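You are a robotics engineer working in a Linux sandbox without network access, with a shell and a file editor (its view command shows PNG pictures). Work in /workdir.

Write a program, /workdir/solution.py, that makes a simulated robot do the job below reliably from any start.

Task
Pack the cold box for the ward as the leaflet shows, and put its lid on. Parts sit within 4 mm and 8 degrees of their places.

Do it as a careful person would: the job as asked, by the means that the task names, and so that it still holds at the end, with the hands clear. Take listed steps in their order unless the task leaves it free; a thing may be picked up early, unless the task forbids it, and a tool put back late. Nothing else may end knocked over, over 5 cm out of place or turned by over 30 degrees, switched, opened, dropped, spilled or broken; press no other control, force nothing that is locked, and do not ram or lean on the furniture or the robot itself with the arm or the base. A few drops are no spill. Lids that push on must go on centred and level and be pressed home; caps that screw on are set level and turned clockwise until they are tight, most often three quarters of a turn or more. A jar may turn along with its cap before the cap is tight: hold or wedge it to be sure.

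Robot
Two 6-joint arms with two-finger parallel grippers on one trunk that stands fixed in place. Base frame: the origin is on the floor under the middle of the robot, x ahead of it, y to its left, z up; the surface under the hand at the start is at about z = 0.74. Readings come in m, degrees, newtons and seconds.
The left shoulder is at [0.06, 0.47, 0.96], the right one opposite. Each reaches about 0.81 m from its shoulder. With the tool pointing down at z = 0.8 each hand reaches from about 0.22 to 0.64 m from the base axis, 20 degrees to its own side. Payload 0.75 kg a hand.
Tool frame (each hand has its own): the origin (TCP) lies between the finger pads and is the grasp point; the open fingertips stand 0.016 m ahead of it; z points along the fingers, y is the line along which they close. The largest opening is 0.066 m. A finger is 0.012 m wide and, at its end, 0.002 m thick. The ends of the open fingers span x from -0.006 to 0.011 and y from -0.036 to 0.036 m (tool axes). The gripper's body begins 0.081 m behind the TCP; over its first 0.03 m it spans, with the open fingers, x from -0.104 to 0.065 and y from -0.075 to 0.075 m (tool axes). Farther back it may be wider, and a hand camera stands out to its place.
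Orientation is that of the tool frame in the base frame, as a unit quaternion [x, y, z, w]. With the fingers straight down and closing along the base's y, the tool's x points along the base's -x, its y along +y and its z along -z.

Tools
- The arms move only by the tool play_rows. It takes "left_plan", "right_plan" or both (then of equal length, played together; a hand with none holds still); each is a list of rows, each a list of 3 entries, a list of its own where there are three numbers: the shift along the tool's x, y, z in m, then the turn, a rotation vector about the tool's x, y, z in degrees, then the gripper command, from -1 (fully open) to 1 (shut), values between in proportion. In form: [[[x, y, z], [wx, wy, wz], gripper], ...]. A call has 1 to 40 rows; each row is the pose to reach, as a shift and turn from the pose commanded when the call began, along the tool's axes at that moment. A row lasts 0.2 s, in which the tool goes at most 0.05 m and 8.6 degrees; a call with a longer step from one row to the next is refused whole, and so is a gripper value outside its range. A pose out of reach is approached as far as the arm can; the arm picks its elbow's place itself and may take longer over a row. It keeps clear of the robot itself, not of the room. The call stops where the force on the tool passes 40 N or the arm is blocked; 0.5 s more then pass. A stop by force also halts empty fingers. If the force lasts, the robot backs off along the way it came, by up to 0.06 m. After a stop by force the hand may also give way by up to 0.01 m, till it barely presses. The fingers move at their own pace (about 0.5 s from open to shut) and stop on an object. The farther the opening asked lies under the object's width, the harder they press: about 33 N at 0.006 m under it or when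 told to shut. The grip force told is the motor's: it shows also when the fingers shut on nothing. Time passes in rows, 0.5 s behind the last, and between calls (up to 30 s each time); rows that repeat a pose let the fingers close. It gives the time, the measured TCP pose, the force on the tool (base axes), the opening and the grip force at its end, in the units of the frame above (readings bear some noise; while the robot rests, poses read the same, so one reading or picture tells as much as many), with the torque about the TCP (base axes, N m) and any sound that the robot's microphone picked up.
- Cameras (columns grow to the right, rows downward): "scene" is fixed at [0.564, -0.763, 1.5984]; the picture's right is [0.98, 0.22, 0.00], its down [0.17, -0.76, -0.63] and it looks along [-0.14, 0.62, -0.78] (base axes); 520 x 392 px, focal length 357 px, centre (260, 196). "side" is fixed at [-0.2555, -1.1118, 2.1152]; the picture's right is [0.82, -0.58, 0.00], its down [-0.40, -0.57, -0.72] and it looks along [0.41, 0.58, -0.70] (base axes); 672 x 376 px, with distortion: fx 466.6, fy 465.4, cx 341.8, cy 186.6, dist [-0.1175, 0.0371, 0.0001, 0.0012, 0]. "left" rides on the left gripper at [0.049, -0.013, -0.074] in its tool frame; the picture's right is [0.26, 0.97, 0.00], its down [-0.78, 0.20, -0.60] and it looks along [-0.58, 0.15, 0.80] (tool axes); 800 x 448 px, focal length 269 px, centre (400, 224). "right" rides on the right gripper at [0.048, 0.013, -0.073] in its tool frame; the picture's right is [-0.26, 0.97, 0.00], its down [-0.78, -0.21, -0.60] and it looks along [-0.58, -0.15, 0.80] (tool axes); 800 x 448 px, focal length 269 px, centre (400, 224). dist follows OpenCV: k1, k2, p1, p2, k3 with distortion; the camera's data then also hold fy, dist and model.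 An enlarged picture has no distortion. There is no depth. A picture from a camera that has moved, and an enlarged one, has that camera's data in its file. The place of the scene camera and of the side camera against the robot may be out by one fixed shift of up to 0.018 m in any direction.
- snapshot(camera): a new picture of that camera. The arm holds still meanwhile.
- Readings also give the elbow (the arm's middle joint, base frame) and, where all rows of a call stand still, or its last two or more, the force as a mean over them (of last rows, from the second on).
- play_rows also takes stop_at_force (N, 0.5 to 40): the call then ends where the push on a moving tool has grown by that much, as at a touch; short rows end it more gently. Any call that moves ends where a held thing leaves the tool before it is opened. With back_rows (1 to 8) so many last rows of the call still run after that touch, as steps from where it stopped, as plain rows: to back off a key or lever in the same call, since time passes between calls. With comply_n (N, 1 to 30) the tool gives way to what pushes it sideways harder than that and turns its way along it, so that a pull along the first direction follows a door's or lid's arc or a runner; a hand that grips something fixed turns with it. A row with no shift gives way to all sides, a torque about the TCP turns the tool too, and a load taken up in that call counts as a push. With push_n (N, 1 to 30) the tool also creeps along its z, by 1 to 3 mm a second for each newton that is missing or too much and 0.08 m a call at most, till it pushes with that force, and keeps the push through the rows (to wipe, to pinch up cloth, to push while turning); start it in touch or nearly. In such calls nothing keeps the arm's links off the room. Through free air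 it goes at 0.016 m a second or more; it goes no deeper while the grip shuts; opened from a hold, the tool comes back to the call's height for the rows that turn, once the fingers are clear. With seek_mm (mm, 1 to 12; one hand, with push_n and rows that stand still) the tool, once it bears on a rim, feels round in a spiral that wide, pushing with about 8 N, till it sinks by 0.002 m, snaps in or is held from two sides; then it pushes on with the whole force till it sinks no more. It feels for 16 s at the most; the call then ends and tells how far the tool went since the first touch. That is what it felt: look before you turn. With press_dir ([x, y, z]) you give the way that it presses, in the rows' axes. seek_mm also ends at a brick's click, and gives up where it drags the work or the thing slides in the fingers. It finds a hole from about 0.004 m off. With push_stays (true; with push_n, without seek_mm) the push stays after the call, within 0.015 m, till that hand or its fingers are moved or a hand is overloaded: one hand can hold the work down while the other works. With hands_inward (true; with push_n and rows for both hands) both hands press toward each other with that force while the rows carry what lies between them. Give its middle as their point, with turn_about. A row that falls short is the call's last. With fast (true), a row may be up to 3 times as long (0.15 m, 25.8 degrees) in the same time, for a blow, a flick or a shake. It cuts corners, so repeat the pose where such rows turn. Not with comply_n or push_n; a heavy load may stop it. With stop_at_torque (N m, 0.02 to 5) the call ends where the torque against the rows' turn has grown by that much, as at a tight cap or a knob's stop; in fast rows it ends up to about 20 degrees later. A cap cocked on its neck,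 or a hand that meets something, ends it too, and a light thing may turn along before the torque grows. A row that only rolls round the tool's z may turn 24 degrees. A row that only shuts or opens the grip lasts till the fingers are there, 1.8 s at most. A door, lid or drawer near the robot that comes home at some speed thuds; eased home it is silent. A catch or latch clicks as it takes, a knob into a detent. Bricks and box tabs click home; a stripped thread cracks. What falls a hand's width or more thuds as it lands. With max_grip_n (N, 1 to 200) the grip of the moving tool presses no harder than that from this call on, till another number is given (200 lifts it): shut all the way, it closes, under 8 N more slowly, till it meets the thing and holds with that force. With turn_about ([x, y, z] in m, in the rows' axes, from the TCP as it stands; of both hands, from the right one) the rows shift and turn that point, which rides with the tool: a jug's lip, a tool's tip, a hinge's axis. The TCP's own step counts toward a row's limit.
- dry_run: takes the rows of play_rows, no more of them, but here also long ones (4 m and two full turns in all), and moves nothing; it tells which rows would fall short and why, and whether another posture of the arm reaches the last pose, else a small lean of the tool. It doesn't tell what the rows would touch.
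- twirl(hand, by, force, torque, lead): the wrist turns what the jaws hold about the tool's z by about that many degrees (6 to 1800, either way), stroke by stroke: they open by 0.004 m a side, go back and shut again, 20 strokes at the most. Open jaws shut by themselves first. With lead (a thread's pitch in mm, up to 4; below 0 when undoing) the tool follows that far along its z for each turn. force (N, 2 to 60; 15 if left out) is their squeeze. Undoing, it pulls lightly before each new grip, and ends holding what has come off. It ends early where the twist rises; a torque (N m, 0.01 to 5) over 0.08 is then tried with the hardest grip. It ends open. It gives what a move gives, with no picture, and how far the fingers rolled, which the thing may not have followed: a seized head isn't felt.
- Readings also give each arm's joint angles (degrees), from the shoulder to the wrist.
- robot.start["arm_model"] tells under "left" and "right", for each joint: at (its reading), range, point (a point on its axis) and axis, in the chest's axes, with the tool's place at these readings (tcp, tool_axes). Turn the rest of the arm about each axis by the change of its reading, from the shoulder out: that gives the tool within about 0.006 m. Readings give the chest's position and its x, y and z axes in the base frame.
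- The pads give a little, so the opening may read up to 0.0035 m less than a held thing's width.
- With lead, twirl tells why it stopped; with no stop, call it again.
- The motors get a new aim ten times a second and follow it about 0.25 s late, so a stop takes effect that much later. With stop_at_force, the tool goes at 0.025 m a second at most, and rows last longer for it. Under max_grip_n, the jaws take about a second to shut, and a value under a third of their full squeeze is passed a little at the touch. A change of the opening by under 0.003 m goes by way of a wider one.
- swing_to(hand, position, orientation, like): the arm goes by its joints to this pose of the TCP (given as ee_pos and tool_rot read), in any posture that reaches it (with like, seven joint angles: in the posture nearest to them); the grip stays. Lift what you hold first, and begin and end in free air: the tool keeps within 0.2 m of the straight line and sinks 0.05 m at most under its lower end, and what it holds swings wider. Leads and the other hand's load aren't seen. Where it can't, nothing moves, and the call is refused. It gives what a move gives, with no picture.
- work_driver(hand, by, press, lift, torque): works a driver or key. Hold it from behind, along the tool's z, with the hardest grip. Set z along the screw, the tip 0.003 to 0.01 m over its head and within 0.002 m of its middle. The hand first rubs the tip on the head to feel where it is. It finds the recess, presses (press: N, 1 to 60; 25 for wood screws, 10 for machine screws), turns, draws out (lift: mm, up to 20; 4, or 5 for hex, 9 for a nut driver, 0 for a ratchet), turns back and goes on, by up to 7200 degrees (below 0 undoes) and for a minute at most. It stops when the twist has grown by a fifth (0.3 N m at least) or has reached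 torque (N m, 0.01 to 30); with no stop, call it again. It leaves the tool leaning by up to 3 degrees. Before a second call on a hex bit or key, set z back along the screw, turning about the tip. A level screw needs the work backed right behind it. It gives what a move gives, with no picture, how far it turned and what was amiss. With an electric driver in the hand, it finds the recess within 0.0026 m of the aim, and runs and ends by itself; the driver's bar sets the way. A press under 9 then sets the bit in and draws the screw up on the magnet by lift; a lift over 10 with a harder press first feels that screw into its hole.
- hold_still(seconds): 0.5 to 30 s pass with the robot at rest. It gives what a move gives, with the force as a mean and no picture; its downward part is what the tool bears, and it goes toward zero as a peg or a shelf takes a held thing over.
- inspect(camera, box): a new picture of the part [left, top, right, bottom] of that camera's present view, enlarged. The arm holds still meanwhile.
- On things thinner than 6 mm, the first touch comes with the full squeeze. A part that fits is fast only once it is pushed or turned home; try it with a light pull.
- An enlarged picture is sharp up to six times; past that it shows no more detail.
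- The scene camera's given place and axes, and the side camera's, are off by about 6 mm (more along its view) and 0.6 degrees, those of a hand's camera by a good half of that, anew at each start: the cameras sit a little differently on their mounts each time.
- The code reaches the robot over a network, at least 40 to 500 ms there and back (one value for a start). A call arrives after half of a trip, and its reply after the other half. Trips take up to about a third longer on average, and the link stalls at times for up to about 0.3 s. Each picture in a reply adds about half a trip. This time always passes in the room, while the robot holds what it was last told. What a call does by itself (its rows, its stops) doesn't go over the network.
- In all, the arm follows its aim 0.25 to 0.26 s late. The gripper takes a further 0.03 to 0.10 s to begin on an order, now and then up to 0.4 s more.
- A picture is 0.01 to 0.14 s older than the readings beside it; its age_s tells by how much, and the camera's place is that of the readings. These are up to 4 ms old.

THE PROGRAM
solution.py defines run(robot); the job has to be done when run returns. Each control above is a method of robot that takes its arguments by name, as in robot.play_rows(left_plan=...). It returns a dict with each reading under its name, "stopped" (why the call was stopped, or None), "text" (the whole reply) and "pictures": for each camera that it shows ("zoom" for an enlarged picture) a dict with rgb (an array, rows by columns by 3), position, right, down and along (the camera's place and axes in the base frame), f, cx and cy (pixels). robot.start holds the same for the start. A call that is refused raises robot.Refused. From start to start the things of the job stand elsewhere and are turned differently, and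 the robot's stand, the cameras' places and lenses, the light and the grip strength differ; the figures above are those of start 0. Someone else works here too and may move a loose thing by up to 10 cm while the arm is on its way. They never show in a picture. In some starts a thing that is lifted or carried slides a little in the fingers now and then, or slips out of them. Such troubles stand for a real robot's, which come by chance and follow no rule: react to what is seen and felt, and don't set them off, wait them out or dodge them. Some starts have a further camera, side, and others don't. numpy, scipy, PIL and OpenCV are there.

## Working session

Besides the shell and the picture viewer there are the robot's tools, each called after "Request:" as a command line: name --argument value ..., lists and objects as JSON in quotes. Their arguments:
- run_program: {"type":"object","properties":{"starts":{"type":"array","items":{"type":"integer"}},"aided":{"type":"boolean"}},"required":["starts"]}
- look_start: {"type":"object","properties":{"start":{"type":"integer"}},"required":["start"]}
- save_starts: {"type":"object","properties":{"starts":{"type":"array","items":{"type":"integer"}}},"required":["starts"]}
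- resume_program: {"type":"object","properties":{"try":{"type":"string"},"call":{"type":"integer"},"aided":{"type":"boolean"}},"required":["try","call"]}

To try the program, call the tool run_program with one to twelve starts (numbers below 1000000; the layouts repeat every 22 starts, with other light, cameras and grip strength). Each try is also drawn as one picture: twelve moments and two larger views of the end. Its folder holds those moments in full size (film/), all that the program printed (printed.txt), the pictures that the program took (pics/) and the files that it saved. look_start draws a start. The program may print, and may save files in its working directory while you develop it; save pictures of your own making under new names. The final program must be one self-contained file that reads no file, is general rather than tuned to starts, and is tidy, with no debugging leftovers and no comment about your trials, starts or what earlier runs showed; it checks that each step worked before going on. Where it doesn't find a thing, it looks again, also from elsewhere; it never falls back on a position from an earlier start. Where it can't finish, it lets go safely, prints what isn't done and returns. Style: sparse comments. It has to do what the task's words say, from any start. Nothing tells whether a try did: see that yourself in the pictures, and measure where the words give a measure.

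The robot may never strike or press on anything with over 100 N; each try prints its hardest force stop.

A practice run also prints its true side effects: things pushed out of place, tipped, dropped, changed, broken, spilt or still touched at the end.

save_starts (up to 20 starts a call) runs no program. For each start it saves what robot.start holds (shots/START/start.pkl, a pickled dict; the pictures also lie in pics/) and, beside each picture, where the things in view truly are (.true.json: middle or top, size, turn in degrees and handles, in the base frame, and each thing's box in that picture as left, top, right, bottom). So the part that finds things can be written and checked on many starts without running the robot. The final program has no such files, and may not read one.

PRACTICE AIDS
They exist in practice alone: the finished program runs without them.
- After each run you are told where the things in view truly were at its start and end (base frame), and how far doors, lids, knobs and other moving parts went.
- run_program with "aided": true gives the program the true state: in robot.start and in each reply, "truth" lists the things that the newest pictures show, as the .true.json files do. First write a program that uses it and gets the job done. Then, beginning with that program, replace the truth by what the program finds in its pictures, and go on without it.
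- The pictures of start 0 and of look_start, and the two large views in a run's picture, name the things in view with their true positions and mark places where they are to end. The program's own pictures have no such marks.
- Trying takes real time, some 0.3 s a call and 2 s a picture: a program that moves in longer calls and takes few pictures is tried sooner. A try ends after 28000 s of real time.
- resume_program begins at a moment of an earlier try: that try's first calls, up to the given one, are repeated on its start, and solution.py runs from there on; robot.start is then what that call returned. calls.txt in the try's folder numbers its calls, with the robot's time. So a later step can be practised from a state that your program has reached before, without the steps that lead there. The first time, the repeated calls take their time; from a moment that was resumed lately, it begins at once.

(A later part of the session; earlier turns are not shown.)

View /workdir/runs/031_start312/film.png

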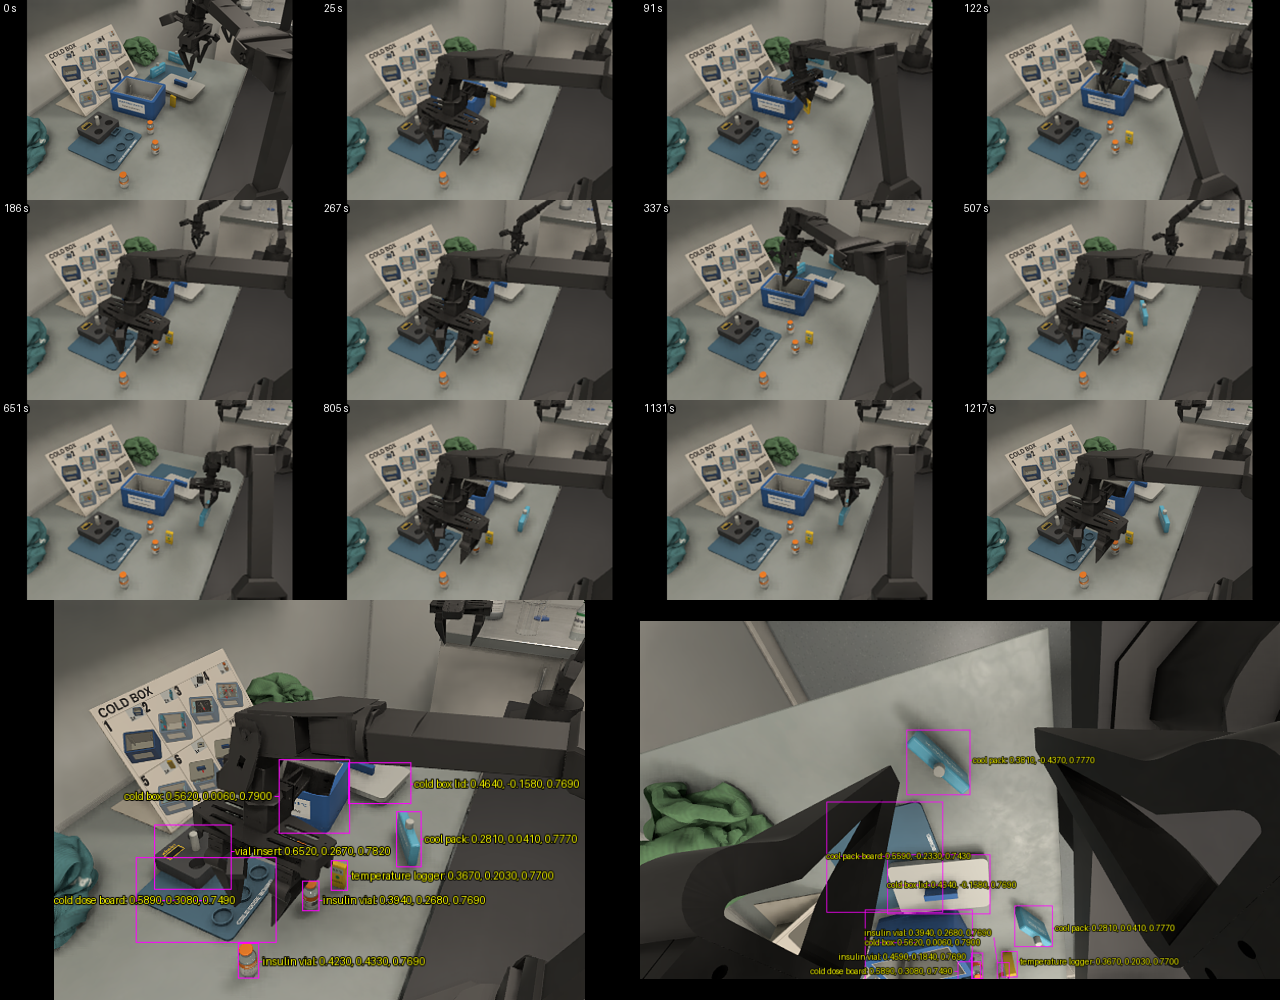

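View /workdir/runs/031_start314/film.png

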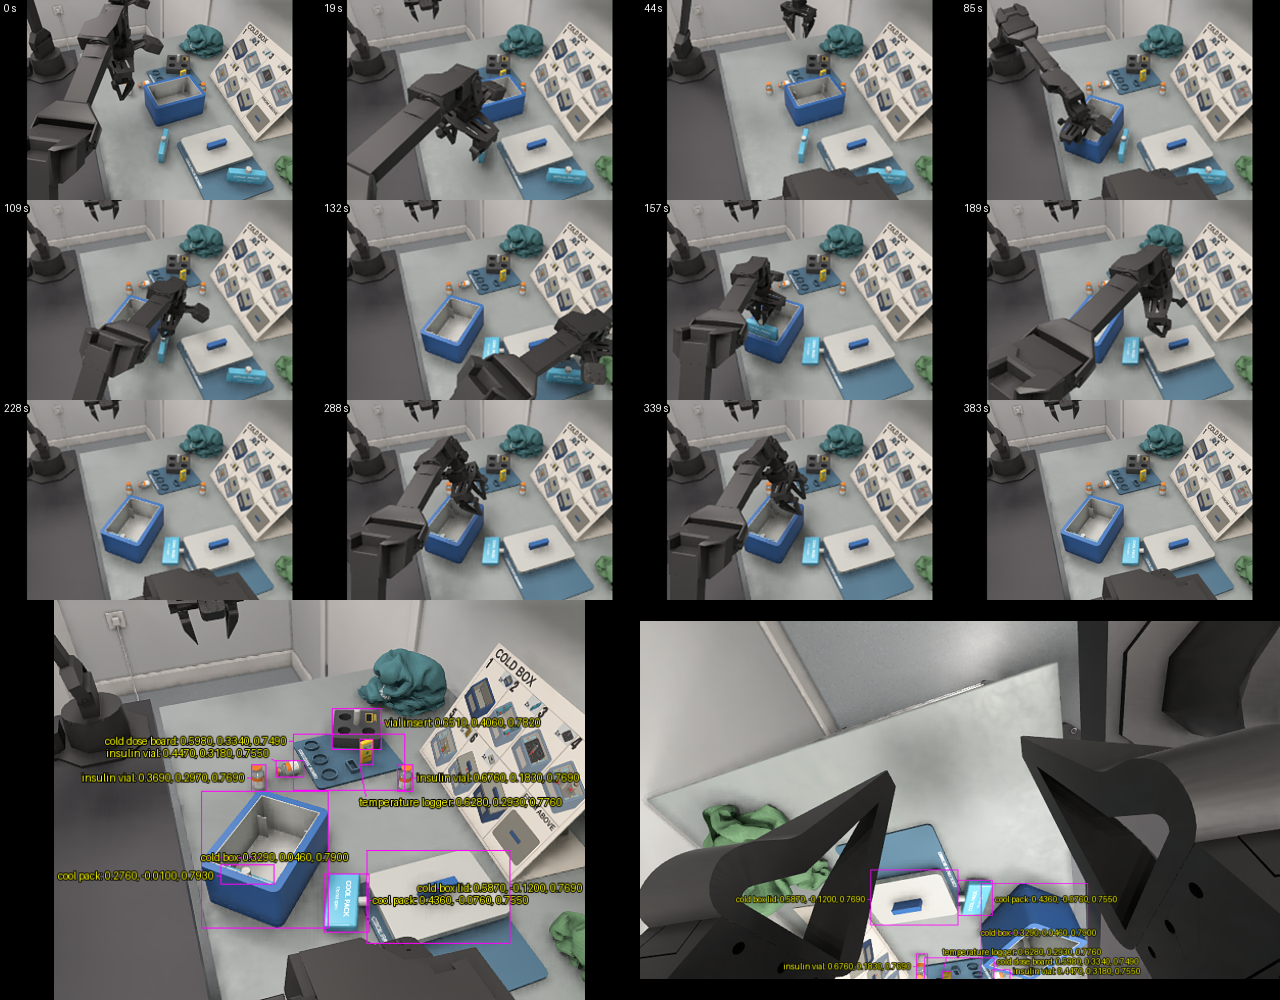

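```bash
cd /workdir && cat tools/sim.py; cat src/c_parts.py; nproc; free -g
```

```text
"""planner only, on true layouts"""
import time
exec(open('/workdir/tools/dbg.py').read())
def layout(s):
    seen={}
    for f in glob.glob(f'shots/{s}/pics/*.true.json')+glob.glob(f'shots/{s+22}/pics/*.true.json'):
        d=json.load(open(f)); d=d if isinstance(d,list) else d.get('things',d)
        for t in d:
            if not any(u['name']==t['name'] and norm(np.subtract(u['centre'],t['centre']))<.02 for u in seen.values()): seen[len(seen)]=t
    class R: start=pickle.load(open(f'shots/{s}/start.pkl','rb'))
    arms=[Arm(R,h) for h in('left','right')]; S=Scene(arms); S.bare[:]=1; S.bare[CELLS[...,0]<.19]=-1
    for t in seen.values():
        k=NAMES.get(t['name'])
        if k:
            if t['tilt']>45: T=at(*t['centre'][:2],t['foot_top_z'][0] if k is not VIAL else TABLE,t['yaw']+(90 if k is VIAL and s!=16 else -90 if k is VIAL else 0))@k.rests[1]
            else: T=at(*t['centre'],t['yaw'])@pose((0,0,-k.height/2))
            S.parts.append(Part(k,T))
        elif 'board' in t['name']:
            Q=xf(inv(at(*t['centre'],t['yaw'])),CELLS); S.bare[(abs(Q[...,0])<t['size'][0]/2)&(abs(Q[...,1])<t['size'][1]/2)]=-1
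    S.box=S.of(BOX)[0]
    for a in arms: a.q=a.home
    return S
def say(m): 
    k=m.part.kind; G=m.part.T@k.grasps[m.index]
    return '%s%s p%d c%.1f%s'%(k.name.split()[-1],m.arm.side[0].upper(),k.pitches[m.index[1]],m.cost,'' if m.target is None else '>(%.2f,%.2f%s)'%(*m.target[:2,3],' lying' if tilt_of(m.target)>45 else ''))
if __name__=='__main__':
  for s in map(int,sys.argv[1:]):
    S=layout(s); t=time.time(); P=Planner(S); out=[]
    if s==int(sys.argv[1]): print([(x.kind.name,int(np.isfinite(x.ease).sum()),round(x.ease.min(),2)) for x in P.seats],time.time()-t)
    plan=P.box_plan()
    if plan:
        m,way=plan; P.box_goal=m.target; P.reserved=[Part(BOX,T) for T in drag_path(S.box.T,m.target)]
        for p in way:
            a=P.aside(p)
            if a is None: out.append('CANNOT '+p.kind.name); continue
            out.append('aside '+say(a)); p.T=a.target
        out.append(say(m)+' yaw %.0f>%.0f'%(yaw_of(S.box.T),yaw_of(m.target))); S.box.T=m.target; P.reserved=[]; P.box_goal=None
    for k in(PACK,INSERT,VIAL,LOGGER,LID):
        for n in range(k.count+3):
            if not P.free(k) or not [p for p in S.of(k) if p.seat is None]: break
            m=P.choose(k); out.append(say(m))
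            if not np.isfinite(m.cost): out.append('FAIL'); break
            if m.target is not None: m.part.T=m.target
            else:
                seat=min(P.free(k),key=lambda x:x.costs(m.arm,S.box.T)[m.index]); seat.part=m.part; m.part.seat=seat; m.part.in_box=seat.T; m.part.T=S.box.T@seat.T
    print(s,'n=%d %.0fs'%(len(S.parts),time.time()-t),' | '.join(out),flush=True)


# ---------------------------------------------------------------- the hand and the parts

DOWN = rot("y", 180)
PAD_X = 0.002
TIPS = np.array([(-0.0045, 0, 0.015), (0.0095, 0, 0.015)])
BODY = [corners((-0.033, -0.077, -0.102), (0.033, 0.077, -0.074)),
        corners((0.03, -0.036, -0.115), (0.067, 0.036, -0.066)),
        corners((-0.104, -0.026, -0.138), (-0.033, 0.026, -0.092)),
        corners((-0.036, -0.036, -0.24), (0.036, 0.036, -0.1))]
BODY_POINTS = np.vstack([lattice(C, n) for C, n in zip(BODY, [(4, 9, 2), (3, 4, 3), (4, 3, 3), (3, 3, 5)])])
HAND_BALLS = ([(0, 0, -0.01), (0, 0, -0.15), (0.045, 0, -0.09), (-0.078, 0, -0.115)]
              + [(0, y, z) for y in (-0.05, 0, 0.05) for z in (-0.05, -0.09)])
WEDGE = np.array([p for x0, x1 in ((-0.021, -0.001), (0.018, 0.0086)) for y0, y1 in ((0.003, -0.0008), (0.0235, 0.0006))
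                  for p in ((x0, y0, -0.037), (x1, y1, 0.0145))])
KNUCKLE = corners((-0.027, 0.003, -0.078), (0.022, 0.0265, -0.036))
LUMP = np.array([(0.018 + x, y, z - 0.049) for x, z, _ in ring(0.0115, 0, 8) for y in (0.004, 0.0265)])
FINGER_POINTS = np.vstack([lattice(WEDGE, (4, 2, 9)), TIPS, TIPS - (0, 0, 0.004), lattice(KNUCKLE, (4, 3, 3)), LUMP])


def both_fingers(P, opening):
    return [(P + [0, opening / 2, 0]) * [1, side, 1] for side in (1, -1)]


HAND_CORNERS = np.vstack(BODY[:3] + both_fingers(TIPS, 0.066))


def finger_solids(opening):
    return [planes(P) for C in (WEDGE, KNUCKLE, LUMP) for P in both_fingers(C, opening)]


def hand_points(opening):
    return np.vstack(both_fingers(FINGER_POINTS, opening) + [BODY_POINTS])


def fingertips(opening):
    edges = [Edge(P, "black", keep=lambda P, _: P[:, 2] > -0.012) for P in both_fingers(np.array(
        [(x, y, 0.014) for x in (-0.00095, 0.0086) for y in (-0.00075, 0.00045)]
        + [(-0.0124, 0.0022, -0.02), (0.0141, 0.0022, -0.02), (-0.015, 0.0161, -0.02), (0.0151, 0.0161, -0.02)]), opening)]
    return Shape(edges, [], (0, 0, 0))


class Kind(Shape):
    """A part's looks and bulk, and how it is held. Its frame has the origin in the middle of its foot."""

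    def __init__(self, name, count, edges, slabs, markers, paint, turns, spots, lowest, pitches, lying=()):
        self.slabs = np.array([s + (0.0,) * (7 - len(s)) for s in slabs])
        outlines = [prism(*s, n=3) for s in self.slabs]
        self.points = np.unique(np.vstack(outlines).round(4), axis=0)
        self.foot = self.points[self.points[:, 2] == 0]
        self.height, self.radius = self.points[:, 2].max(), norm(self.points[:, :2], axis=1).max()
        self.skin = np.vstack([lattice(corners(P.min(0), P.max(0)), 2 + (np.ptp(P, axis=0) / 0.02).astype(int))
                               for P in outlines])
        super().__init__(edges, [planes(P) for P in outlines], (0, 0, 0.7 * self.height))
        self.name, self.count, self.markers, self.paint, self.turns = name, count, markers.split(), paint, turns
        self.rests = [np.eye(4)] + [at(0, 0, z) @ rot(axis, angle) @ at(0, 0, -self.height / 2) for z, axis, angle in lying]
        self.widths = np.array([width for _, width in spots])
        self.pitches, self.round = np.asarray(pitches, float), len(spots) > 16
        G = np.array([T for T, _ in spots])[:, None] @ DOWN @ rot("y", -self.pitches) @ pose((-PAD_X, 0, -0.005))
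        from_below = np.interp(np.abs(self.pitches), (105, 112, 127, 135), (0, 0.02, 0.023, 0.029))
        lift = np.maximum(lowest - xf(G, TIPS)[..., 2].min(-1), 0) - from_below
        way = np.where(np.abs(self.pitches[:, None]) < 40, G[..., :3, 2], UP)
        self.grasps = shifted(G, way * lift[..., None] / way[..., 2:])
        usable = [[distance(xf(g, hand_points(w + 0.012)), self.slabs).min() > 0.001 for g in row]
                  for row, w in zip(self.grasps, self.widths)]
        self.effort = np.where(usable, (G[..., 2, 1] / 0.09) ** 2, np.inf)

    def levelled(self, T):
        """The nearest pose in which the part rests on level ground."""
        up = T[2, :3]
        down = unit(up * [1, 1, 0]) if self.turns > 2 and abs(up[2]) < 0.7 else np.sign(up) * (np.abs(up) == np.abs(up).max())
        return turned(T, self.centre, down, UP)

    def squared(self, hold, point):
        """A pose in the hand after the pads have centred the part at this point of it."""
        across = hold[1, :3]
        hold = turned(hold, point, unit(across * [1, 1, 0] if self.round else np.rint(across * [1, 1, 0])), np.array([0.0, 1, 0]))
        return shifted(hold, xf(hold, point) * [0, -1, 0])


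def around(z, width, step):
    return [(at(0, 0, z, a), width) for a in range(0, 360, step)]


def outward(n=40):
    return ring(1.0, 0.0, n)


TILTS, ALL_TILTS = np.arange(-52.5, 53, 7.5), np.arange(-135, 136, 7.5)
RIM, FLOOR, RIBS, FOAM, SOCKET, PLUG = 0.1, 0.016, 0.068, 0.0298, 0.022, 0.008
HOLES, SLOT = [(0.03, 0.03), (-0.03, 0.03), (-0.03, -0.03)], (0.03, -0.03)
SHELL = np.vstack([subdivided(rounded(0.106, 0.076, 0.014, z))[0] for z in (0, RIM)])
PACK_BODY = filleted(0.0098, 0.057, 0, 0.0566, 0.005, 0.0046)
LOGGER_BODY = filleted(0.015, 0.006, 0, 0.06, 0.0029, 0.0022)
FOAM_BODY = prism(0.0625, 0.0585, 0, FOAM, 0.0078)
POST = np.vstack([drum(0.0079, FOAM, 0.0705), ring(0.0064, 0.072)])
PACK_CAP = np.vstack([drum(0.0084, 0.0566, 0.0715), ring(0.0074, 0.0725)])
VIAL_CAP = np.vstack([drum(0.011, 0.055, 0.0573), ring(0.0103, 0.058)])
HANDLE = np.vstack([prism(0.0358, 0.0083, 0.0435, 0.0455), prism(0.0353, 0.0078, 0.045, 0.046),
                    prism(0.0342, 0.0065, 0.0222, 0.04)])


def clear_of_label(P, sight):
    """Seen along its wall, the edge of the label would pass for the wall's foot."""
    return (P[:, 2] > 0.002) | (P[:, 1] > -0.07) | (np.abs(sight[:, 1]) > 0.3)


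def insert_edges(faint):
    return ([Edge(rounded(0.01924, 0.0086, 0.0024, 0.03, *SLOT), "yellow", None, UP, line=True),
             Edge(FOAM_BODY, "foam", extra=faint), Edge(POST, "white", "foam", extra=faint)]
            + [Edge(ring(0.016, FOAM, 40, *xy), "foam", "foam", UP, shade=-1, extra=faint) for xy in HOLES])


BOX = Kind(
    "cold box", 1,
    [Edge(SHELL, "blue", keep=clear_of_label), Edge(rounded(0.0921, 0.0622, 0.0002, RIM)[::-1], "blue", "grey", UP)],
    [(0.008, 0.062, 0, RIM, 0, x, 0) for x in (-0.098, 0.098)] + [(0.092, 0.008, 0, RIM, 0, 0, y) for y in (-0.068, 0.068)]
    + [(0.008, 0.008, 0, RIM, 0.008, x, y) for x in (-0.096, 0.096) for y in (-0.066, 0.066)] + [(0.09, 0.06, 0, FLOOR)],
    "blue", [(SHELL, 1), (rounded(0.092, 0.062, 0.001, RIM), 0)], 2,
    [(at(x, y, 0.086, a), 0.016) for x in (-0.04, 0, 0.04) for y in (-0.068, 0.068) for a in (0, 180)]
    + [(at(x, 0, 0.086, a), 0.016) for x in (-0.098, 0.098) for a in (90, 270)], 0.076, np.arange(-30, 31, 7.5))
PACK = Kind(
    "cool pack", 2,
    [Edge(PACK_BODY, "glossy cyan", keep=lambda P, _: P[:, 2] > 0.045, glossy=True),
     Edge(PACK_BODY, "glossy cyan", keep=lambda P, _: P[:, 2] <= 0.045, glossy=True, extra=True),
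     Edge(PACK_CAP, "grey", "glossy cyan|board", extra=True)]
    + [Edge(PACK_CAP, "grey", "grey", shade=s, extra=True) for s in (1, -1)],
    [(0.0099, 0.057, 0, 0.0566, 0.005), (0.0084, 0.0084, 0.0566, 0.074, 0.0084)],
    "cyan", [(PACK_BODY, 1), (PACK_CAP, 0)], 2, around(0.066, 0.0168, 15), 0.0585, np.arange(-90, 91, 7.5),
    [(0.01, "y", 90), (0.057, "x", 90)])
INSERT = Kind(
    "vial insert", 1, insert_edges(False),
    [(0.0625, 0.0585, 0, FOAM, 0.0078), (0.0079, 0.0079, FOAM, 0.072, 0.0079)],
    "dark foam", [(FOAM_BODY, 1), (POST, 0), (rounded(0.02, 0.012, 0.002, FOAM, 0.03, -0.034), 0)], 1,
    around(0.057, 0.0158, 15), 0.04, TILTS)
VIAL = Kind(
    "vial", 3,
    [Edge(VIAL_CAP, "orange"), Edge(ring(0.0151, 0.0262), "orange", "grey", outward(), extra=True),
     Edge(ring(0.0151, 0.0363)[::-1], "orange", "grey", outward()[::-1], extra=True)],
    [(0.015, 0.015, 0, 0.042, 0.015), (0.0103, 0.0103, 0.042, 0.058, 0.0103)],
    "orange", [(drum(0.015, 0, 0.026), 0), (drum(0.015, 0.026, 0.036), 1), (drum(0.015, 0.036, 0.042), 0), (VIAL_CAP, 1)], 24,
    around(0.036, 0.03, 15), SOCKET + 0.003, ALL_TILTS, [(0.015, "y", 90)])
LOGGER = Kind(
    "logger", 1, [Edge(LOGGER_BODY, "yellow|pale yellow")], [(0.015, 0.006, 0, 0.06, 0.0029)], "yellow", [(LOGGER_BODY, 1)], 2,
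    [(at(0, 0, 0.046, a), 0.03 if a % 180 else 0.012) for a in range(0, 360, 90)], SOCKET + 0.008, ALL_TILTS,
    [(0.006, "x", -90), (0.015, "y", 90)])
LID = Kind(
    "lid", 1,
    [Edge(rounded(0.106, 0.076, 0.014, 0.0222), "white", None, UP, shade=1), Edge(HANDLE, "blue"),
     Edge(prism(0.106, 0.076, 0.0085, 0.0222, 0.014), "grey", "board|blue", extra=True)],
    [(0.106, 0.076, PLUG, 0.0222, 0.014), (0.0342, 0.0065, 0.0222, 0.046), (0.088, 0.058, 0, PLUG)],
    "blue", [(HANDLE, 1)], 2,
    [(T @ rot("x", a), w) for T, w in around(0.035, 0.014, 180) for a in (0, -7, 7, -14, 14)], 0.026, np.arange(-37.5, 38, 7.5))
PACKED_INSERT = Shape(insert_edges(True), INSERT.solids, INSERT.centre)
KINDS = [BOX, LID, INSERT, PACK, VIAL, LOGGER]
TOPS = {PACK: ("glossy cyan", lattice(corners((-0.004, -0.048, 0.0566), (0.004, 0.048, 0.0566)), (2, 12, 1))),
        VIAL: ("orange", ring(0.007, 0.058, 12)),
        LOGGER: ("yellow", lattice(corners((-0.011, -0.003, 0.06), (0.011, 0.003, 0.06)), (6, 2, 1)))}
DISPLAY = np.array([[[(x, 0, z) for x in np.linspace(-0.008, 0.008, 5)] for z in rows]
                    for rows in ((0.042, 0.051), (0.009, 0.036))])
PRINT = np.array([[[(0, side * y, band + z) for y in np.linspace(0.028, 0.0385, 8)]
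                   for side in (1, -1) for z in np.linspace(0, 0.008, 4)] for band in (0.033, 0.0156)])
FACES = {LOGGER: (0.06, np.array([0, 0.006, 0]), DISPLAY), PACK: (0.0566, np.array([0.0098, 0, 0]), PRINT)}


class Part:
    def __init__(self, kind, T):
        self.kind, self.T = kind, T
        self.seat = self.in_box = self.seen = None
        self.misses = np.zeros(kind.effort.shape)

    @property
    def centre(self):
        return xf(self.T, (0, 0, self.kind.height / 2))

    def solids(self, grow=0.0):
        return moved(self.T, self.kind.solids, grow)


# ---------------------------------------------------------------- finding parts

def in_work_area(P):
    return (P[..., 0] > 0.2) & (P[..., 0] < 0.8) & (np.abs(P[..., 1]) < 0.8)


def open_pixels(view, z, others):
    """Where the picture shows the work area at this height with nothing known in front of it."""
    w, h = view.size // 5
    uv = (np.stack(np.meshgrid(np.arange(w), np.arange(h)), -1).reshape(-1, 2) + 0.5) * view.size / (w, h) - 0.5
    P = view.on_plane(uv, z)
    ok = in_work_area(P)
    ok[ok] = ~hidden(view.eye, P[ok], view.blockers + list(others))
    return cv2.resize(ok.reshape(h, w).astype(np.float32), tuple(view.size), interpolation=cv2.INTER_LINEAR) > 0.9


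def match(view, kind, signed, poses):
    """Slides each pose till its painted silhouette covers the kind's colour; gives (score, pose), best first."""
    uv = np.vstack([view.project(xf(T, P)) for T in poses[::2] for P, _ in kind.paint])
    middle, half = (uv.min(0) + uv.max(0)) / 2, min(np.ptp(uv, axis=0).max() / 2, 500)
    k = min(1.0, 20 / half)
    n, slide = int(2 * half * k) + 10, int(0.7 * half * k) + 2
    origin = middle * k - n / 2
    small = cv2.resize(signed, None, fx=k, fy=k, interpolation=cv2.INTER_AREA)
    shift = np.c_[np.eye(2), slide - origin - (k - 1) / 2]
    window = cv2.warpAffine(small, shift, (n + 2 * slide,) * 2)
    out = []
    for T in poses:
        paint = np.zeros((n, n), np.uint8)
        for P, value in kind.paint[::1 if xf(inv(T), view.eye)[2] > 0.03 else -1]:
            outline = np.clip(view.project(xf(T, P)) * k - origin, -500, 500)
            cv2.fillConvexPoly(paint, cv2.convexHull((outline * 16).astype(np.int32)), value, shift=4)
        template = 2.0 * paint.astype(np.float32) - cv2.dilate(paint, np.ones((7, 7)))
        scores = cv2.matchTemplate(window, template, cv2.TM_CCORR) / max(np.abs(template).sum(), 1)
        _, score, _, place = cv2.minMaxLoc(scores)
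        c = xf(T, kind.centre)
        out.append((score, shifted(T, view.on_plane(view.project(c) + (np.array(place) - slide) / k, c[2]) - c)))
    return sorted(out, key=lambda x: -x[0])


def blobs(view, kind, others, z):
    """Patches of a kind's colour that are about its size: where they are, and a map that is positive on them."""
    free = open_pixels(view, z - 0.01, others)
    size = np.prod(np.sort(np.ptp(next(P for P, value in kind.paint if value), axis=0))[1:])
    for marker in kind.markers:
        signed = (2 * view.colour(marker) - 1) * free
        mask = cv2.morphologyEx((signed > 0).astype(np.uint8), cv2.MORPH_CLOSE, np.ones((3, 3)))
        _, _, stats, centres = cv2.connectedComponentsWithStats(mask)
        for i in 1 + np.argsort(-stats[1:, 4])[:10]:
            p = view.on_plane(centres[i], z)
            if stats[i, 4] >= 25 and 0.08 < stats[i, 4] * (view.depth(p) / view.f) ** 2 / size < 6:
                yield p, signed


def spot(view, kind, others=(), level=TABLE + 0.003, tilt=2.5, fallen=False):
    """Fits of the parts of one kind that a picture shows, apart from the solids known; fallen ones may stand on edge."""
    info, found = spread(0.02, 0.002 * tilt, tilt, 10), []
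    for p, signed in blobs(view, kind, others, level + kind.height / 2):
        if any(norm(xf(F.T, kind.centre) - p) < kind.radius + 0.02 for F in found):
            continue
        for _ in range(3 if kind is BOX else 1):
            poses = [at(p[0], p[1], level, yaw) @ rest for rest in kind.rests[:2 + fallen]
                     for yaw in range(0, 360 // (kind.turns if rest is kind.rests[0] else 1), 15)]
            guesses = match(view, kind, signed, poses)
            p = guesses[0][1][:3, 3]
        tried, fits = [], []
        for score, T in guesses:
            if score > max(0.25, guesses[0][0] - 0.2) and len(tried) < 4 and all(gap(T, U)[1] > 40 for U in tried):
                tried.append(T)
                fits.append(fit([view], kind, T, info, others, 0.003 + 0.15 * kind.radius))
        fits = [F for F in fits if F.good(0.55, 8 + kind.radius * view.f / view.depth(p) / 3)]
        if fits:
            found.append(best_of(fits))
    return found
2
               total        used        free      shared  buff/cache   available
Mem:               3           0           3           0           0           3
Swap:              0           0           0
```

```bash
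cd /workdir && cat src/d_arm.py
```

```text
# ---------------------------------------------------------------- the arms

UPPER, FOREARM, HAND = np.array([0.06, 0.0, 0.3]), 0.3, 0.1998
BEND = np.degrees(np.arctan2(UPPER[0], UPPER[2]))
JOINTS = "zyyzyz"
LONGEST = 0.602
PLATE = (0.157, 0.82)

# What may differ between the read and the true arm: joint zeros, give under load, and the hand's seat.
DOUBTS = np.array([0.7, 1.0, 1.0, 3.0, 3.0, 3.0] + [1.0, 1.0, 1.5, 1.5] + [0.004] * 3 + [0.008] * 3)

# How far a held part may have slid and swung, where the search for it begins, and the trust in what it finds.
LOAD_DOUBTS = [(0.0008, 0.5, 0.004, [0], 1.0), (0.002, 1.5, 0.007, [0], 0.9), (0.008, 10, 0.014, [0, -12, 12, -27, 27], 0.7)]


class Stuck(Exception):
    pass


class Slipped(Exception):
    pass


def links(shoulder, q):
    """Frames behind each joint, and the tool's."""
    T, out = pose(shoulder), []
    for i, step in enumerate([(0, 0, 0), UPPER, (0, 0, 0), (0, 0, FOREARM), (0, 0, 0), (0, 0, HAND)]):
        T = T @ rot(JOINTS[i], q[..., i])
        out.append(T)
        T = T @ pose(step)
    return out + [T]


def joints(shoulder, T):
    """Joint angles for tool poses, drawn in where they lie too far out, and how far that is."""
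    w = T[..., :3, 3] - HAND * T[..., :3, 2] - shoulder
    r, z, a = np.hypot(w[..., 0], w[..., 1]), w[..., 2], norm(UPPER)
    short = np.maximum(r - np.sqrt(np.maximum(LONGEST ** 2 - z * z, 0.01)), 0)
    r = r - short
    e = np.arccos(np.clip((r * r + z * z - a * a - FOREARM ** 2) / (2 * a * FOREARM), -1, 1))
    lean = np.arctan2(r, z) - np.arctan2(FOREARM * np.sin(e), a + FOREARM * np.cos(e))
    turn, lean, e = np.degrees([np.arctan2(w[..., 1], w[..., 0]), lean, e])
    M = rot("y", -lean - e) @ rot("z", -turn) @ T
    wrist = np.degrees([np.arctan2(M[..., 1, 2], M[..., 0, 2]), np.arccos(np.clip(M[..., 2, 2], -1, 1)),
                        np.arctan2(M[..., 2, 1], -M[..., 2, 0])])
    return np.stack([turn, lean - BEND, e + BEND, *wrist], -1), short


def strain(q, short):
    """How awkward postures are; infinite where they will not do."""
    lean, elbow, roll, pitch, spin = q[..., 1], q[..., 2], np.abs(q[..., 3]), q[..., 4], np.abs(q[..., 5])
    cost = ((np.maximum(55 - elbow, 0) / 18) ** 2 + (np.maximum(42 - pitch, 0) / 14) ** 2 + (roll / 70) ** 2
            + (spin / 200) ** 2 + (np.maximum(spin - 145, 0) / 15) ** 2 + (np.maximum(pitch - 105, 0) / 10) ** 2
            + (np.maximum(lean - 60, 0) / 4) ** 2 + (np.maximum(40 - elbow, 0) / 6) ** 2)
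    fine = ((short == 0) & (np.abs(q[..., 0]) < 115) & (lean < 74) & (elbow < 141) & (roll < 130)
            & (pitch > 14) & (pitch < 120) & (spin < 166))
    return np.where(fine, cost, np.inf)


def off_plate(T):
    """How far the hand keeps from the front and top of the robot's own base plate."""
    return norm(np.maximum(xf(T, HAND_CORNERS)[..., ::2] - PLATE, 0), axis=-1).min(-1)


def loads(q):
    """Gravity's lever on shoulder, elbow, forearm and wrist, about 1 at the most."""
    angles = np.radians([q[..., 1] + BEND, q[..., 1] + q[..., 2], q[..., 3], q[..., 4]])
    (s1, s2, s3, s4), (_, c2, c3, c4) = np.sin(angles), np.cos(angles)
    out = s2 * c4 + c2 * c3 * s4
    return np.stack([0.62 * s1 + 0.42 * s2 + 0.07 * out, 0.9 * s2 + 0.15 * out, -s2 * s3 * s4, s2 * c3 * c4 + c2 * s4], -1)


def ease(n):
    t = np.arange(1, n + 1) / n
    return t * t * (3 - 2 * t)


class Arm:
    def __init__(self, robot, side):
        start = robot.start
        self.robot, self.side, self.sign = robot, side, 1 if side == "left" else -1
        self.shoulder = np.add(start["chest position"], start["arm_model"][side]["point"][1])
        self.errors = np.zeros(len(DOUBTS))
        self.held = self.hold = self.hold_seen = self.pinch = None
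        self.read(start)
        self.aperture = self.opening
        self.given_mount = inv(self.nominal(self.q)) @ camera_pose(start["pictures"][side])
        self.mount = self.given_mount
        self.lens = View(start["pictures"][side])
        self.home = self.solve(self.station(0.34, 0.5, 1.02, -90, -10))[0]
        self.play = np.zeros(6)
        self.aim = self.nominal(self.order(self.q, self.play))

    def nominal(self, q):
        return links(self.shoulder, q)[-1]

    def station(self, x, y, z, yaw, pitch):
        """A tool pose given for the left arm, mirrored for the right."""
        return at(x, y * self.sign, z, yaw * self.sign) @ DOWN @ rot("y", -pitch)

    def body(self, q=None):
        """Centres of balls of about 0.03 m that fill the forearm and the hand."""
        frames = links(self.shoulder, self.q if q is None else q)
        forearm = [(0, 0, z) for z in np.arange(0, FOREARM + 0.01, 0.05)]
        return np.concatenate([xf(frames[2], forearm), xf(frames[-1], HAND_BALLS)], -2)

    def read(self, reply):
        T = pose(reply[self.side + "_ee_pos"], Rotation.from_quat(reply[self.side + "_tool_rot"]).as_matrix())
        self.settle(T)
        self.opening = reply[self.side + "_grip_width"]

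    def settle(self, T):
        self.q = joints(self.shoulder, T)[0]
        self.overreach = T[:3, 3] - self.nominal(self.q)[:3, 3]

    def flex(self, q):
        out = self.errors[:6] + 0 * q
        out[..., 1:5] += self.errors[6:10] * loads(q)
        return out

    @property
    def seat(self):
        return pose(self.errors[10:13], expm(self.errors[13:16]))

    def true(self, q):
        return self.nominal(q + self.flex(q)) @ self.seat

    @property
    def tool(self):
        return shifted(self.true(self.q), self.overreach)

    def solve(self, T):
        """Joint readings at which the tool truly has these poses, and by how much they are out of reach."""
        bent, short = joints(self.shoulder, T @ inv(self.seat))
        return bent - self.flex(bent - self.flex(bent)), short

    def strain(self, T):
        room = off_plate(T)
        return np.where(room < 0.032, np.inf, strain(*self.solve(T)) + (np.maximum(0.055 - room, 0) / 0.015) ** 2)

    def friction(self, q):
        """Sag and dead band of each joint, in degrees."""
        load = loads(q)[..., :1]
        return (load * [0, 1.45, 0, 0, 0, 0] + [0, 0, 0.45, 0, 0, 0],
                load * [0, 0.9, 0, 0, 0, 0] + [0.19, 0, 0.29, 0.05, 0.04, 0.13])

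    def order(self, q, play):
        sag, band = self.friction(q)
        return q - sag + band * play

    def send(self, poses, **options):
        D = inv(self.aim) @ np.array(poses)
        turns = Rotation.from_matrix(D[:, :3, :3]).as_rotvec(degrees=True)
        grip = float(np.clip(1 - self.aperture / 0.033, -1, 1))
        rows = [[d[:3, 3].tolist(), w.tolist(), grip] for d, w in zip(D, turns)]
        reply = self.robot.play_rows(**{self.side + "_plan": rows}, **options)
        self.read(reply)
        self.aim = poses[-1]
        if reply["stopped"] or options:
            self.forget_aim()
        if self.held is not None and self.aperture == 0 and (self.opening < 0.005 or reply[self.side + "_finger_force"] < 3):
            raise Slipped
        return reply

    def forget_aim(self):
        self.play = np.zeros(6)
        self.aim = self.nominal(self.order(self.q, self.play))

    def follow(self, path, touching=False):
        """Goes through these joint readings, leading each joint by its dead band. False if stopped on the way."""
        before, last, play, poses = self.q, self.q, self.play, [self.aim]
        for q in path:
            play = np.clip(play + (q - last) / 0.08, -1, 1)
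            T, last, A = self.nominal(self.order(q, play)), q, poses[-1]
            n = int(max(np.divide(gap(A, T), (0.048, 8.3)))) + 1
            poses += [blend(A, T, (k + 1) / n) for k in range(n)]
        poses = poses[1:]
        while poses:
            n = next((k for k, T in enumerate(poses[:40]) if gap(T, self.aim)[1] > 170), 40)
            if self.send(poses[:n])["stopped"]:
                return False
            poses = poses[n:]
        self.play = play
        if not touching:
            sag, band = self.friction(self.q)
            left = np.clip((self.order(last, play) - self.q + sag) / band, -1, 1)
            self.play = np.where(((self.q - before) * play > 0.3) & (np.abs(play) == 1), play, left)
            self.aim = self.nominal(self.order(self.q, self.play))
        return True

    def line(self, goal, step=0.012, touching=False, lead=1.0):
        """A straight line of the true tool, at about this many m a row; all but the height is done after a share lead of it."""
        start = self.tool
        t = ease(int(max(np.divide(gap(start, goal), (step, 250 * step)))) + 2)
        poses = np.array([blend(start, goal, min(s / lead, 1)) for s in t])
        poses[:, 2, 3] = start[2, 3] + t * (goal[2, 3] - start[2, 3])
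        return self.trace(poses, touching)

    def trace(self, poses, touching=False):
        return self.follow(np.unwrap(np.vstack([self.q, self.solve(poses)[0]]), period=360, axis=0)[1:], touching)

    def relax(self):
        """Takes the command back to where the arm has come to rest, so that it no longer presses."""
        A, B = self.aim, self.nominal(self.order(self.q, 0))
        n = int(max(np.divide(gap(A, B), (0.01, 4)))) + 1
        self.send([blend(A, B, t) for t in ease(n)])
        self.forget_aim()

    def press(self, force, seconds, **options):
        down = inv(self.nominal(self.q))[:3, :3] @ -UP
        return self.send([self.aim] * int(5 * seconds), push_n=force, press_dir=down.tolist(), **options)

    def reach(self, goal):
        """Like line, with a correction; False if the hand is held up on the way."""
        for _ in range(2):
            if not self.line(goal, 0.008) or gap(self.tool, goal)[0] > 0.012:
                self.relax()
                return False
            if norm((self.tool - goal)[:3, 3] * [1, 1, 0.5]) < 0.0015:
                break
        return gap(self.tool, goal)[0] < 0.007

    def swing(self, stations):
        """Goes by the joints through these postures."""
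        Q = np.vstack([self.q, stations])
        fine = np.vstack([a + np.linspace(0, 1, 12, endpoint=False)[:, None] * (b - a) for a, b in zip(Q, Q[1:])] + [Q[-1]])
        T = self.nominal(fine)
        steps = [max(np.divide(gap(A, B), (0.042, 7.6))) for A, B in zip(T, T[1:])]
        run = np.concatenate([[0], np.cumsum(np.maximum(steps, np.abs(np.diff(fine, axis=0)).max(1) / 12) + 1e-9)])
        n = int(run[-1]) + 4
        speed = np.cumsum(np.minimum(np.minimum(np.arange(1, n + 1) / 2, (np.arange(n, 0, -1) / 4) ** 1.5), 1))
        return self.follow(np.stack([np.interp(speed / speed[-1] * run[-1], run, x) for x in fine.T], 1))

    def grip(self, aperture):
        self.aperture = float(np.clip(aperture, 0, 0.066))
        self.send([self.aim] * 3)

    def solids(self, grow=0.0):
        return moved(self.tool, finger_solids(self.opening) + [planes(C) for C in BODY], grow)

    def picture(self):
        pic = self.robot.snapshot(camera=self.side)["pictures"][self.side]
        self.settle(camera_pose(pic) @ inv(self.given_mount))
        view = View(pic, self.tool @ self.mount)
        view.arm, view.q, view.opening = self, self.q, self.opening
        self.place(view)
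        return view

    def would_see(self, q, points, solids):
        self.lens.q, self.lens.opening = q, self.opening
        self.place(self.lens)
        load = [] if self.held is None else moved(self.true(q) @ self.hold, self.held.kind.solids, 0.004)
        return self.lens.sees(points, solids + load)

    def place(self, view):
        """Sets a picture's pose by the present calibration."""
        T = self.true(view.q)
        view.T, view.blockers = T @ self.mount, moved(T, finger_solids(view.opening), 0.002)

    def see_load(self, view, others):
        """Measures how the held part sits in the hand; False if the picture does not show it there."""
        kind, tool = self.held.kind, self.true(view.q)
        T = tool @ self.hold
        pinch, axes = xf(T, self.pinch), np.array([np.cross(tool[:3, 1], T[:3, 2]), tool[:3, 1], T[:3, 2]])
        lever = np.kron(np.eye(2), axes)
        lever[:3, 3:] = np.cross(pinch - xf(T, kind.centre), axes)
        best, most = None, 0
        for slide, swing, doubt, starts, trust in LOAD_DOUBTS[not self.hold_seen:]:
            doubts = [slide, 0.0006, slide, *np.radians([0.8, swing, 2 * swing if kind.round else 0.8])]
            info = lever.T @ np.diag(1 / np.square(doubts)) @ lever
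            for angle in starts:
                swung = pose(pinch, expm(np.radians(angle) * axes[1])) @ pose(-pinch) @ T
                F = fit([view], kind, swung, info, others, doubt)
                pierced = distance(xf(inv(F.T) @ tool, hand_points(view.opening + 0.004)), kind.slabs).min() < -0.003
                if best is None or trust * F.merit > most and not pierced:
                    best, most = F, trust * F.merit
            if best.share > 0.8 or best.total < 20:
                break
        if DEBUG: DEBUG("load", self, view, best)
        if best.good(0.6, 15) or best.good(0.45, 100):
            self.hold, self.hold_seen = inv(tool) @ best.T, True
            return True
        return best.total < 20

    def find_fingers(self, views):
        """Corrects the camera's mount by where its pictures show the fingertips."""
        seen = [View({"rgb": v.rgb, "f": v.f, "cx": v.c[0] + 0.5, "cy": v.c[1] + 0.5}, self.given_mount) for v in views]
        tips, info = fingertips(views[0].opening), spread(0.006, 0.006, 0.2, 0.2)
        for far in (0.008, 0.015):
            guesses = [fit(seen[:2], tips, pose(d), info, doubt=0.005, prior=np.eye(4))
                       for d in itertools.product((-far, 0, far), (-far, 0, far), (-0.6 * far, 0.6 * far))]
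            F = fit(seen, tips, best_of(guesses).T, info, doubt=0.002, prior=np.eye(4))
            if DEBUG: DEBUG("fingers", F.count, F.share, F.T[:3, 3])
            if F.good(0.5, 40):
                self.mount = inv(F.T) @ self.given_mount
            if F.good(0.7, 40):
                return


class Calibration:
    """Learns the arms' errors from pictures of the box, which stands level on the table."""

    def __init__(self, arms):
        self.arms, self.places, self.sightings = arms, [], []
        self.box_moved()

    def box_moved(self):
        self.fresh = True

    @property
    def box(self):
        x, y, yaw = self.places[-1]
        return at(x, y, TABLE, np.degrees(yaw))

    def add(self, view, F):
        if self.fresh:
            self.places.append(np.array([*F.T[:2, 3], np.radians(yaw_of(F.T))]))
            self.fresh = False
        k = len(self.places) - 1
        if any(s[0] is view.arm and s[2] == k and np.abs(s[1] - view.q).max() < 7 for s in self.sightings):
            return
        lever = np.eye(6)
        lever[:3, 3:] = np.cross(np.eye(3), view.eye - xf(F.T, BOX.centre)).T
        doubt = lever @ np.linalg.inv(F.info + spread(1, 1, 90, 90)) @ lever.T + np.linalg.inv(spread(0.0012, 0.0012, 0.3, 0.3))
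        turn = 180 * (abs(wrap(yaw_of(F.T) - np.degrees(self.places[k][2]))) > 90)
        self.sightings.append((view.arm, view.q, k, rot("z", turn) @ inv(F.T) @ view.T, np.linalg.inv(np.linalg.cholesky(doubt))))
        self.solve()

    def solve(self):
        m = len(DOUBTS)
        weights = np.concatenate([1 / DOUBTS ** 2] * 2 + [np.full(3 * len(self.places), 1e-3)])
        for step in range(4):
            H = np.diag(weights)
            g = -weights * np.concatenate([a.errors for a in self.arms] + [np.zeros(3 * len(self.places))])
            for arm, q, k, camera, whiten in self.sightings:
                frames = np.array(links(arm.shoulder, q + arm.flex(q)))
                tool, (x, y, yaw) = frames[-1] @ arm.seat, self.places[k]
                model, seen = tool @ arm.mount, at(x, y, TABLE, np.degrees(yaw)) @ camera
                p, R = model[:3, 3], tool[:3, :3].T
                axes = np.array([T[:3, "xyz".index(a)] for T, a in zip(frames, JOINTS)])
                own = np.radians(np.hstack([np.cross(axes, p - frames[:6, :3, 3]), axes]))
                hand = np.block([[R, 0 * R], [np.cross(R, p - tool[:3, 3]), R]])
                J, i = np.zeros((6, len(H))), m * self.arms.index(arm)
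                J[:, i:i + m] = np.vstack([own, own[1:5] * loads(q)[:, None], hand]).T
                J[:, 2 * m + 3 * k:2 * m + 3 * k + 3] = -np.vstack([np.eye(6)[:2], [y - p[1], p[0] - x, 0, 0, 0, 1]]).T
                J, r = whiten @ J, whiten @ np.concatenate([seen[:3, 3] - p, logm(seen[:3, :3] @ model[:3, :3].T)])
                w = 1 / (1 + r @ r / 20) if step else 1.0
                H, g = H + w * J.T @ J, g + w * J.T @ r
            d = np.linalg.solve(H, g)
            for i, arm in enumerate(self.arms):
                arm.errors = arm.errors + d[m * i:m * i + m]
            self.places = list(np.array(self.places) + d[2 * m:].reshape(-1, 3))
```

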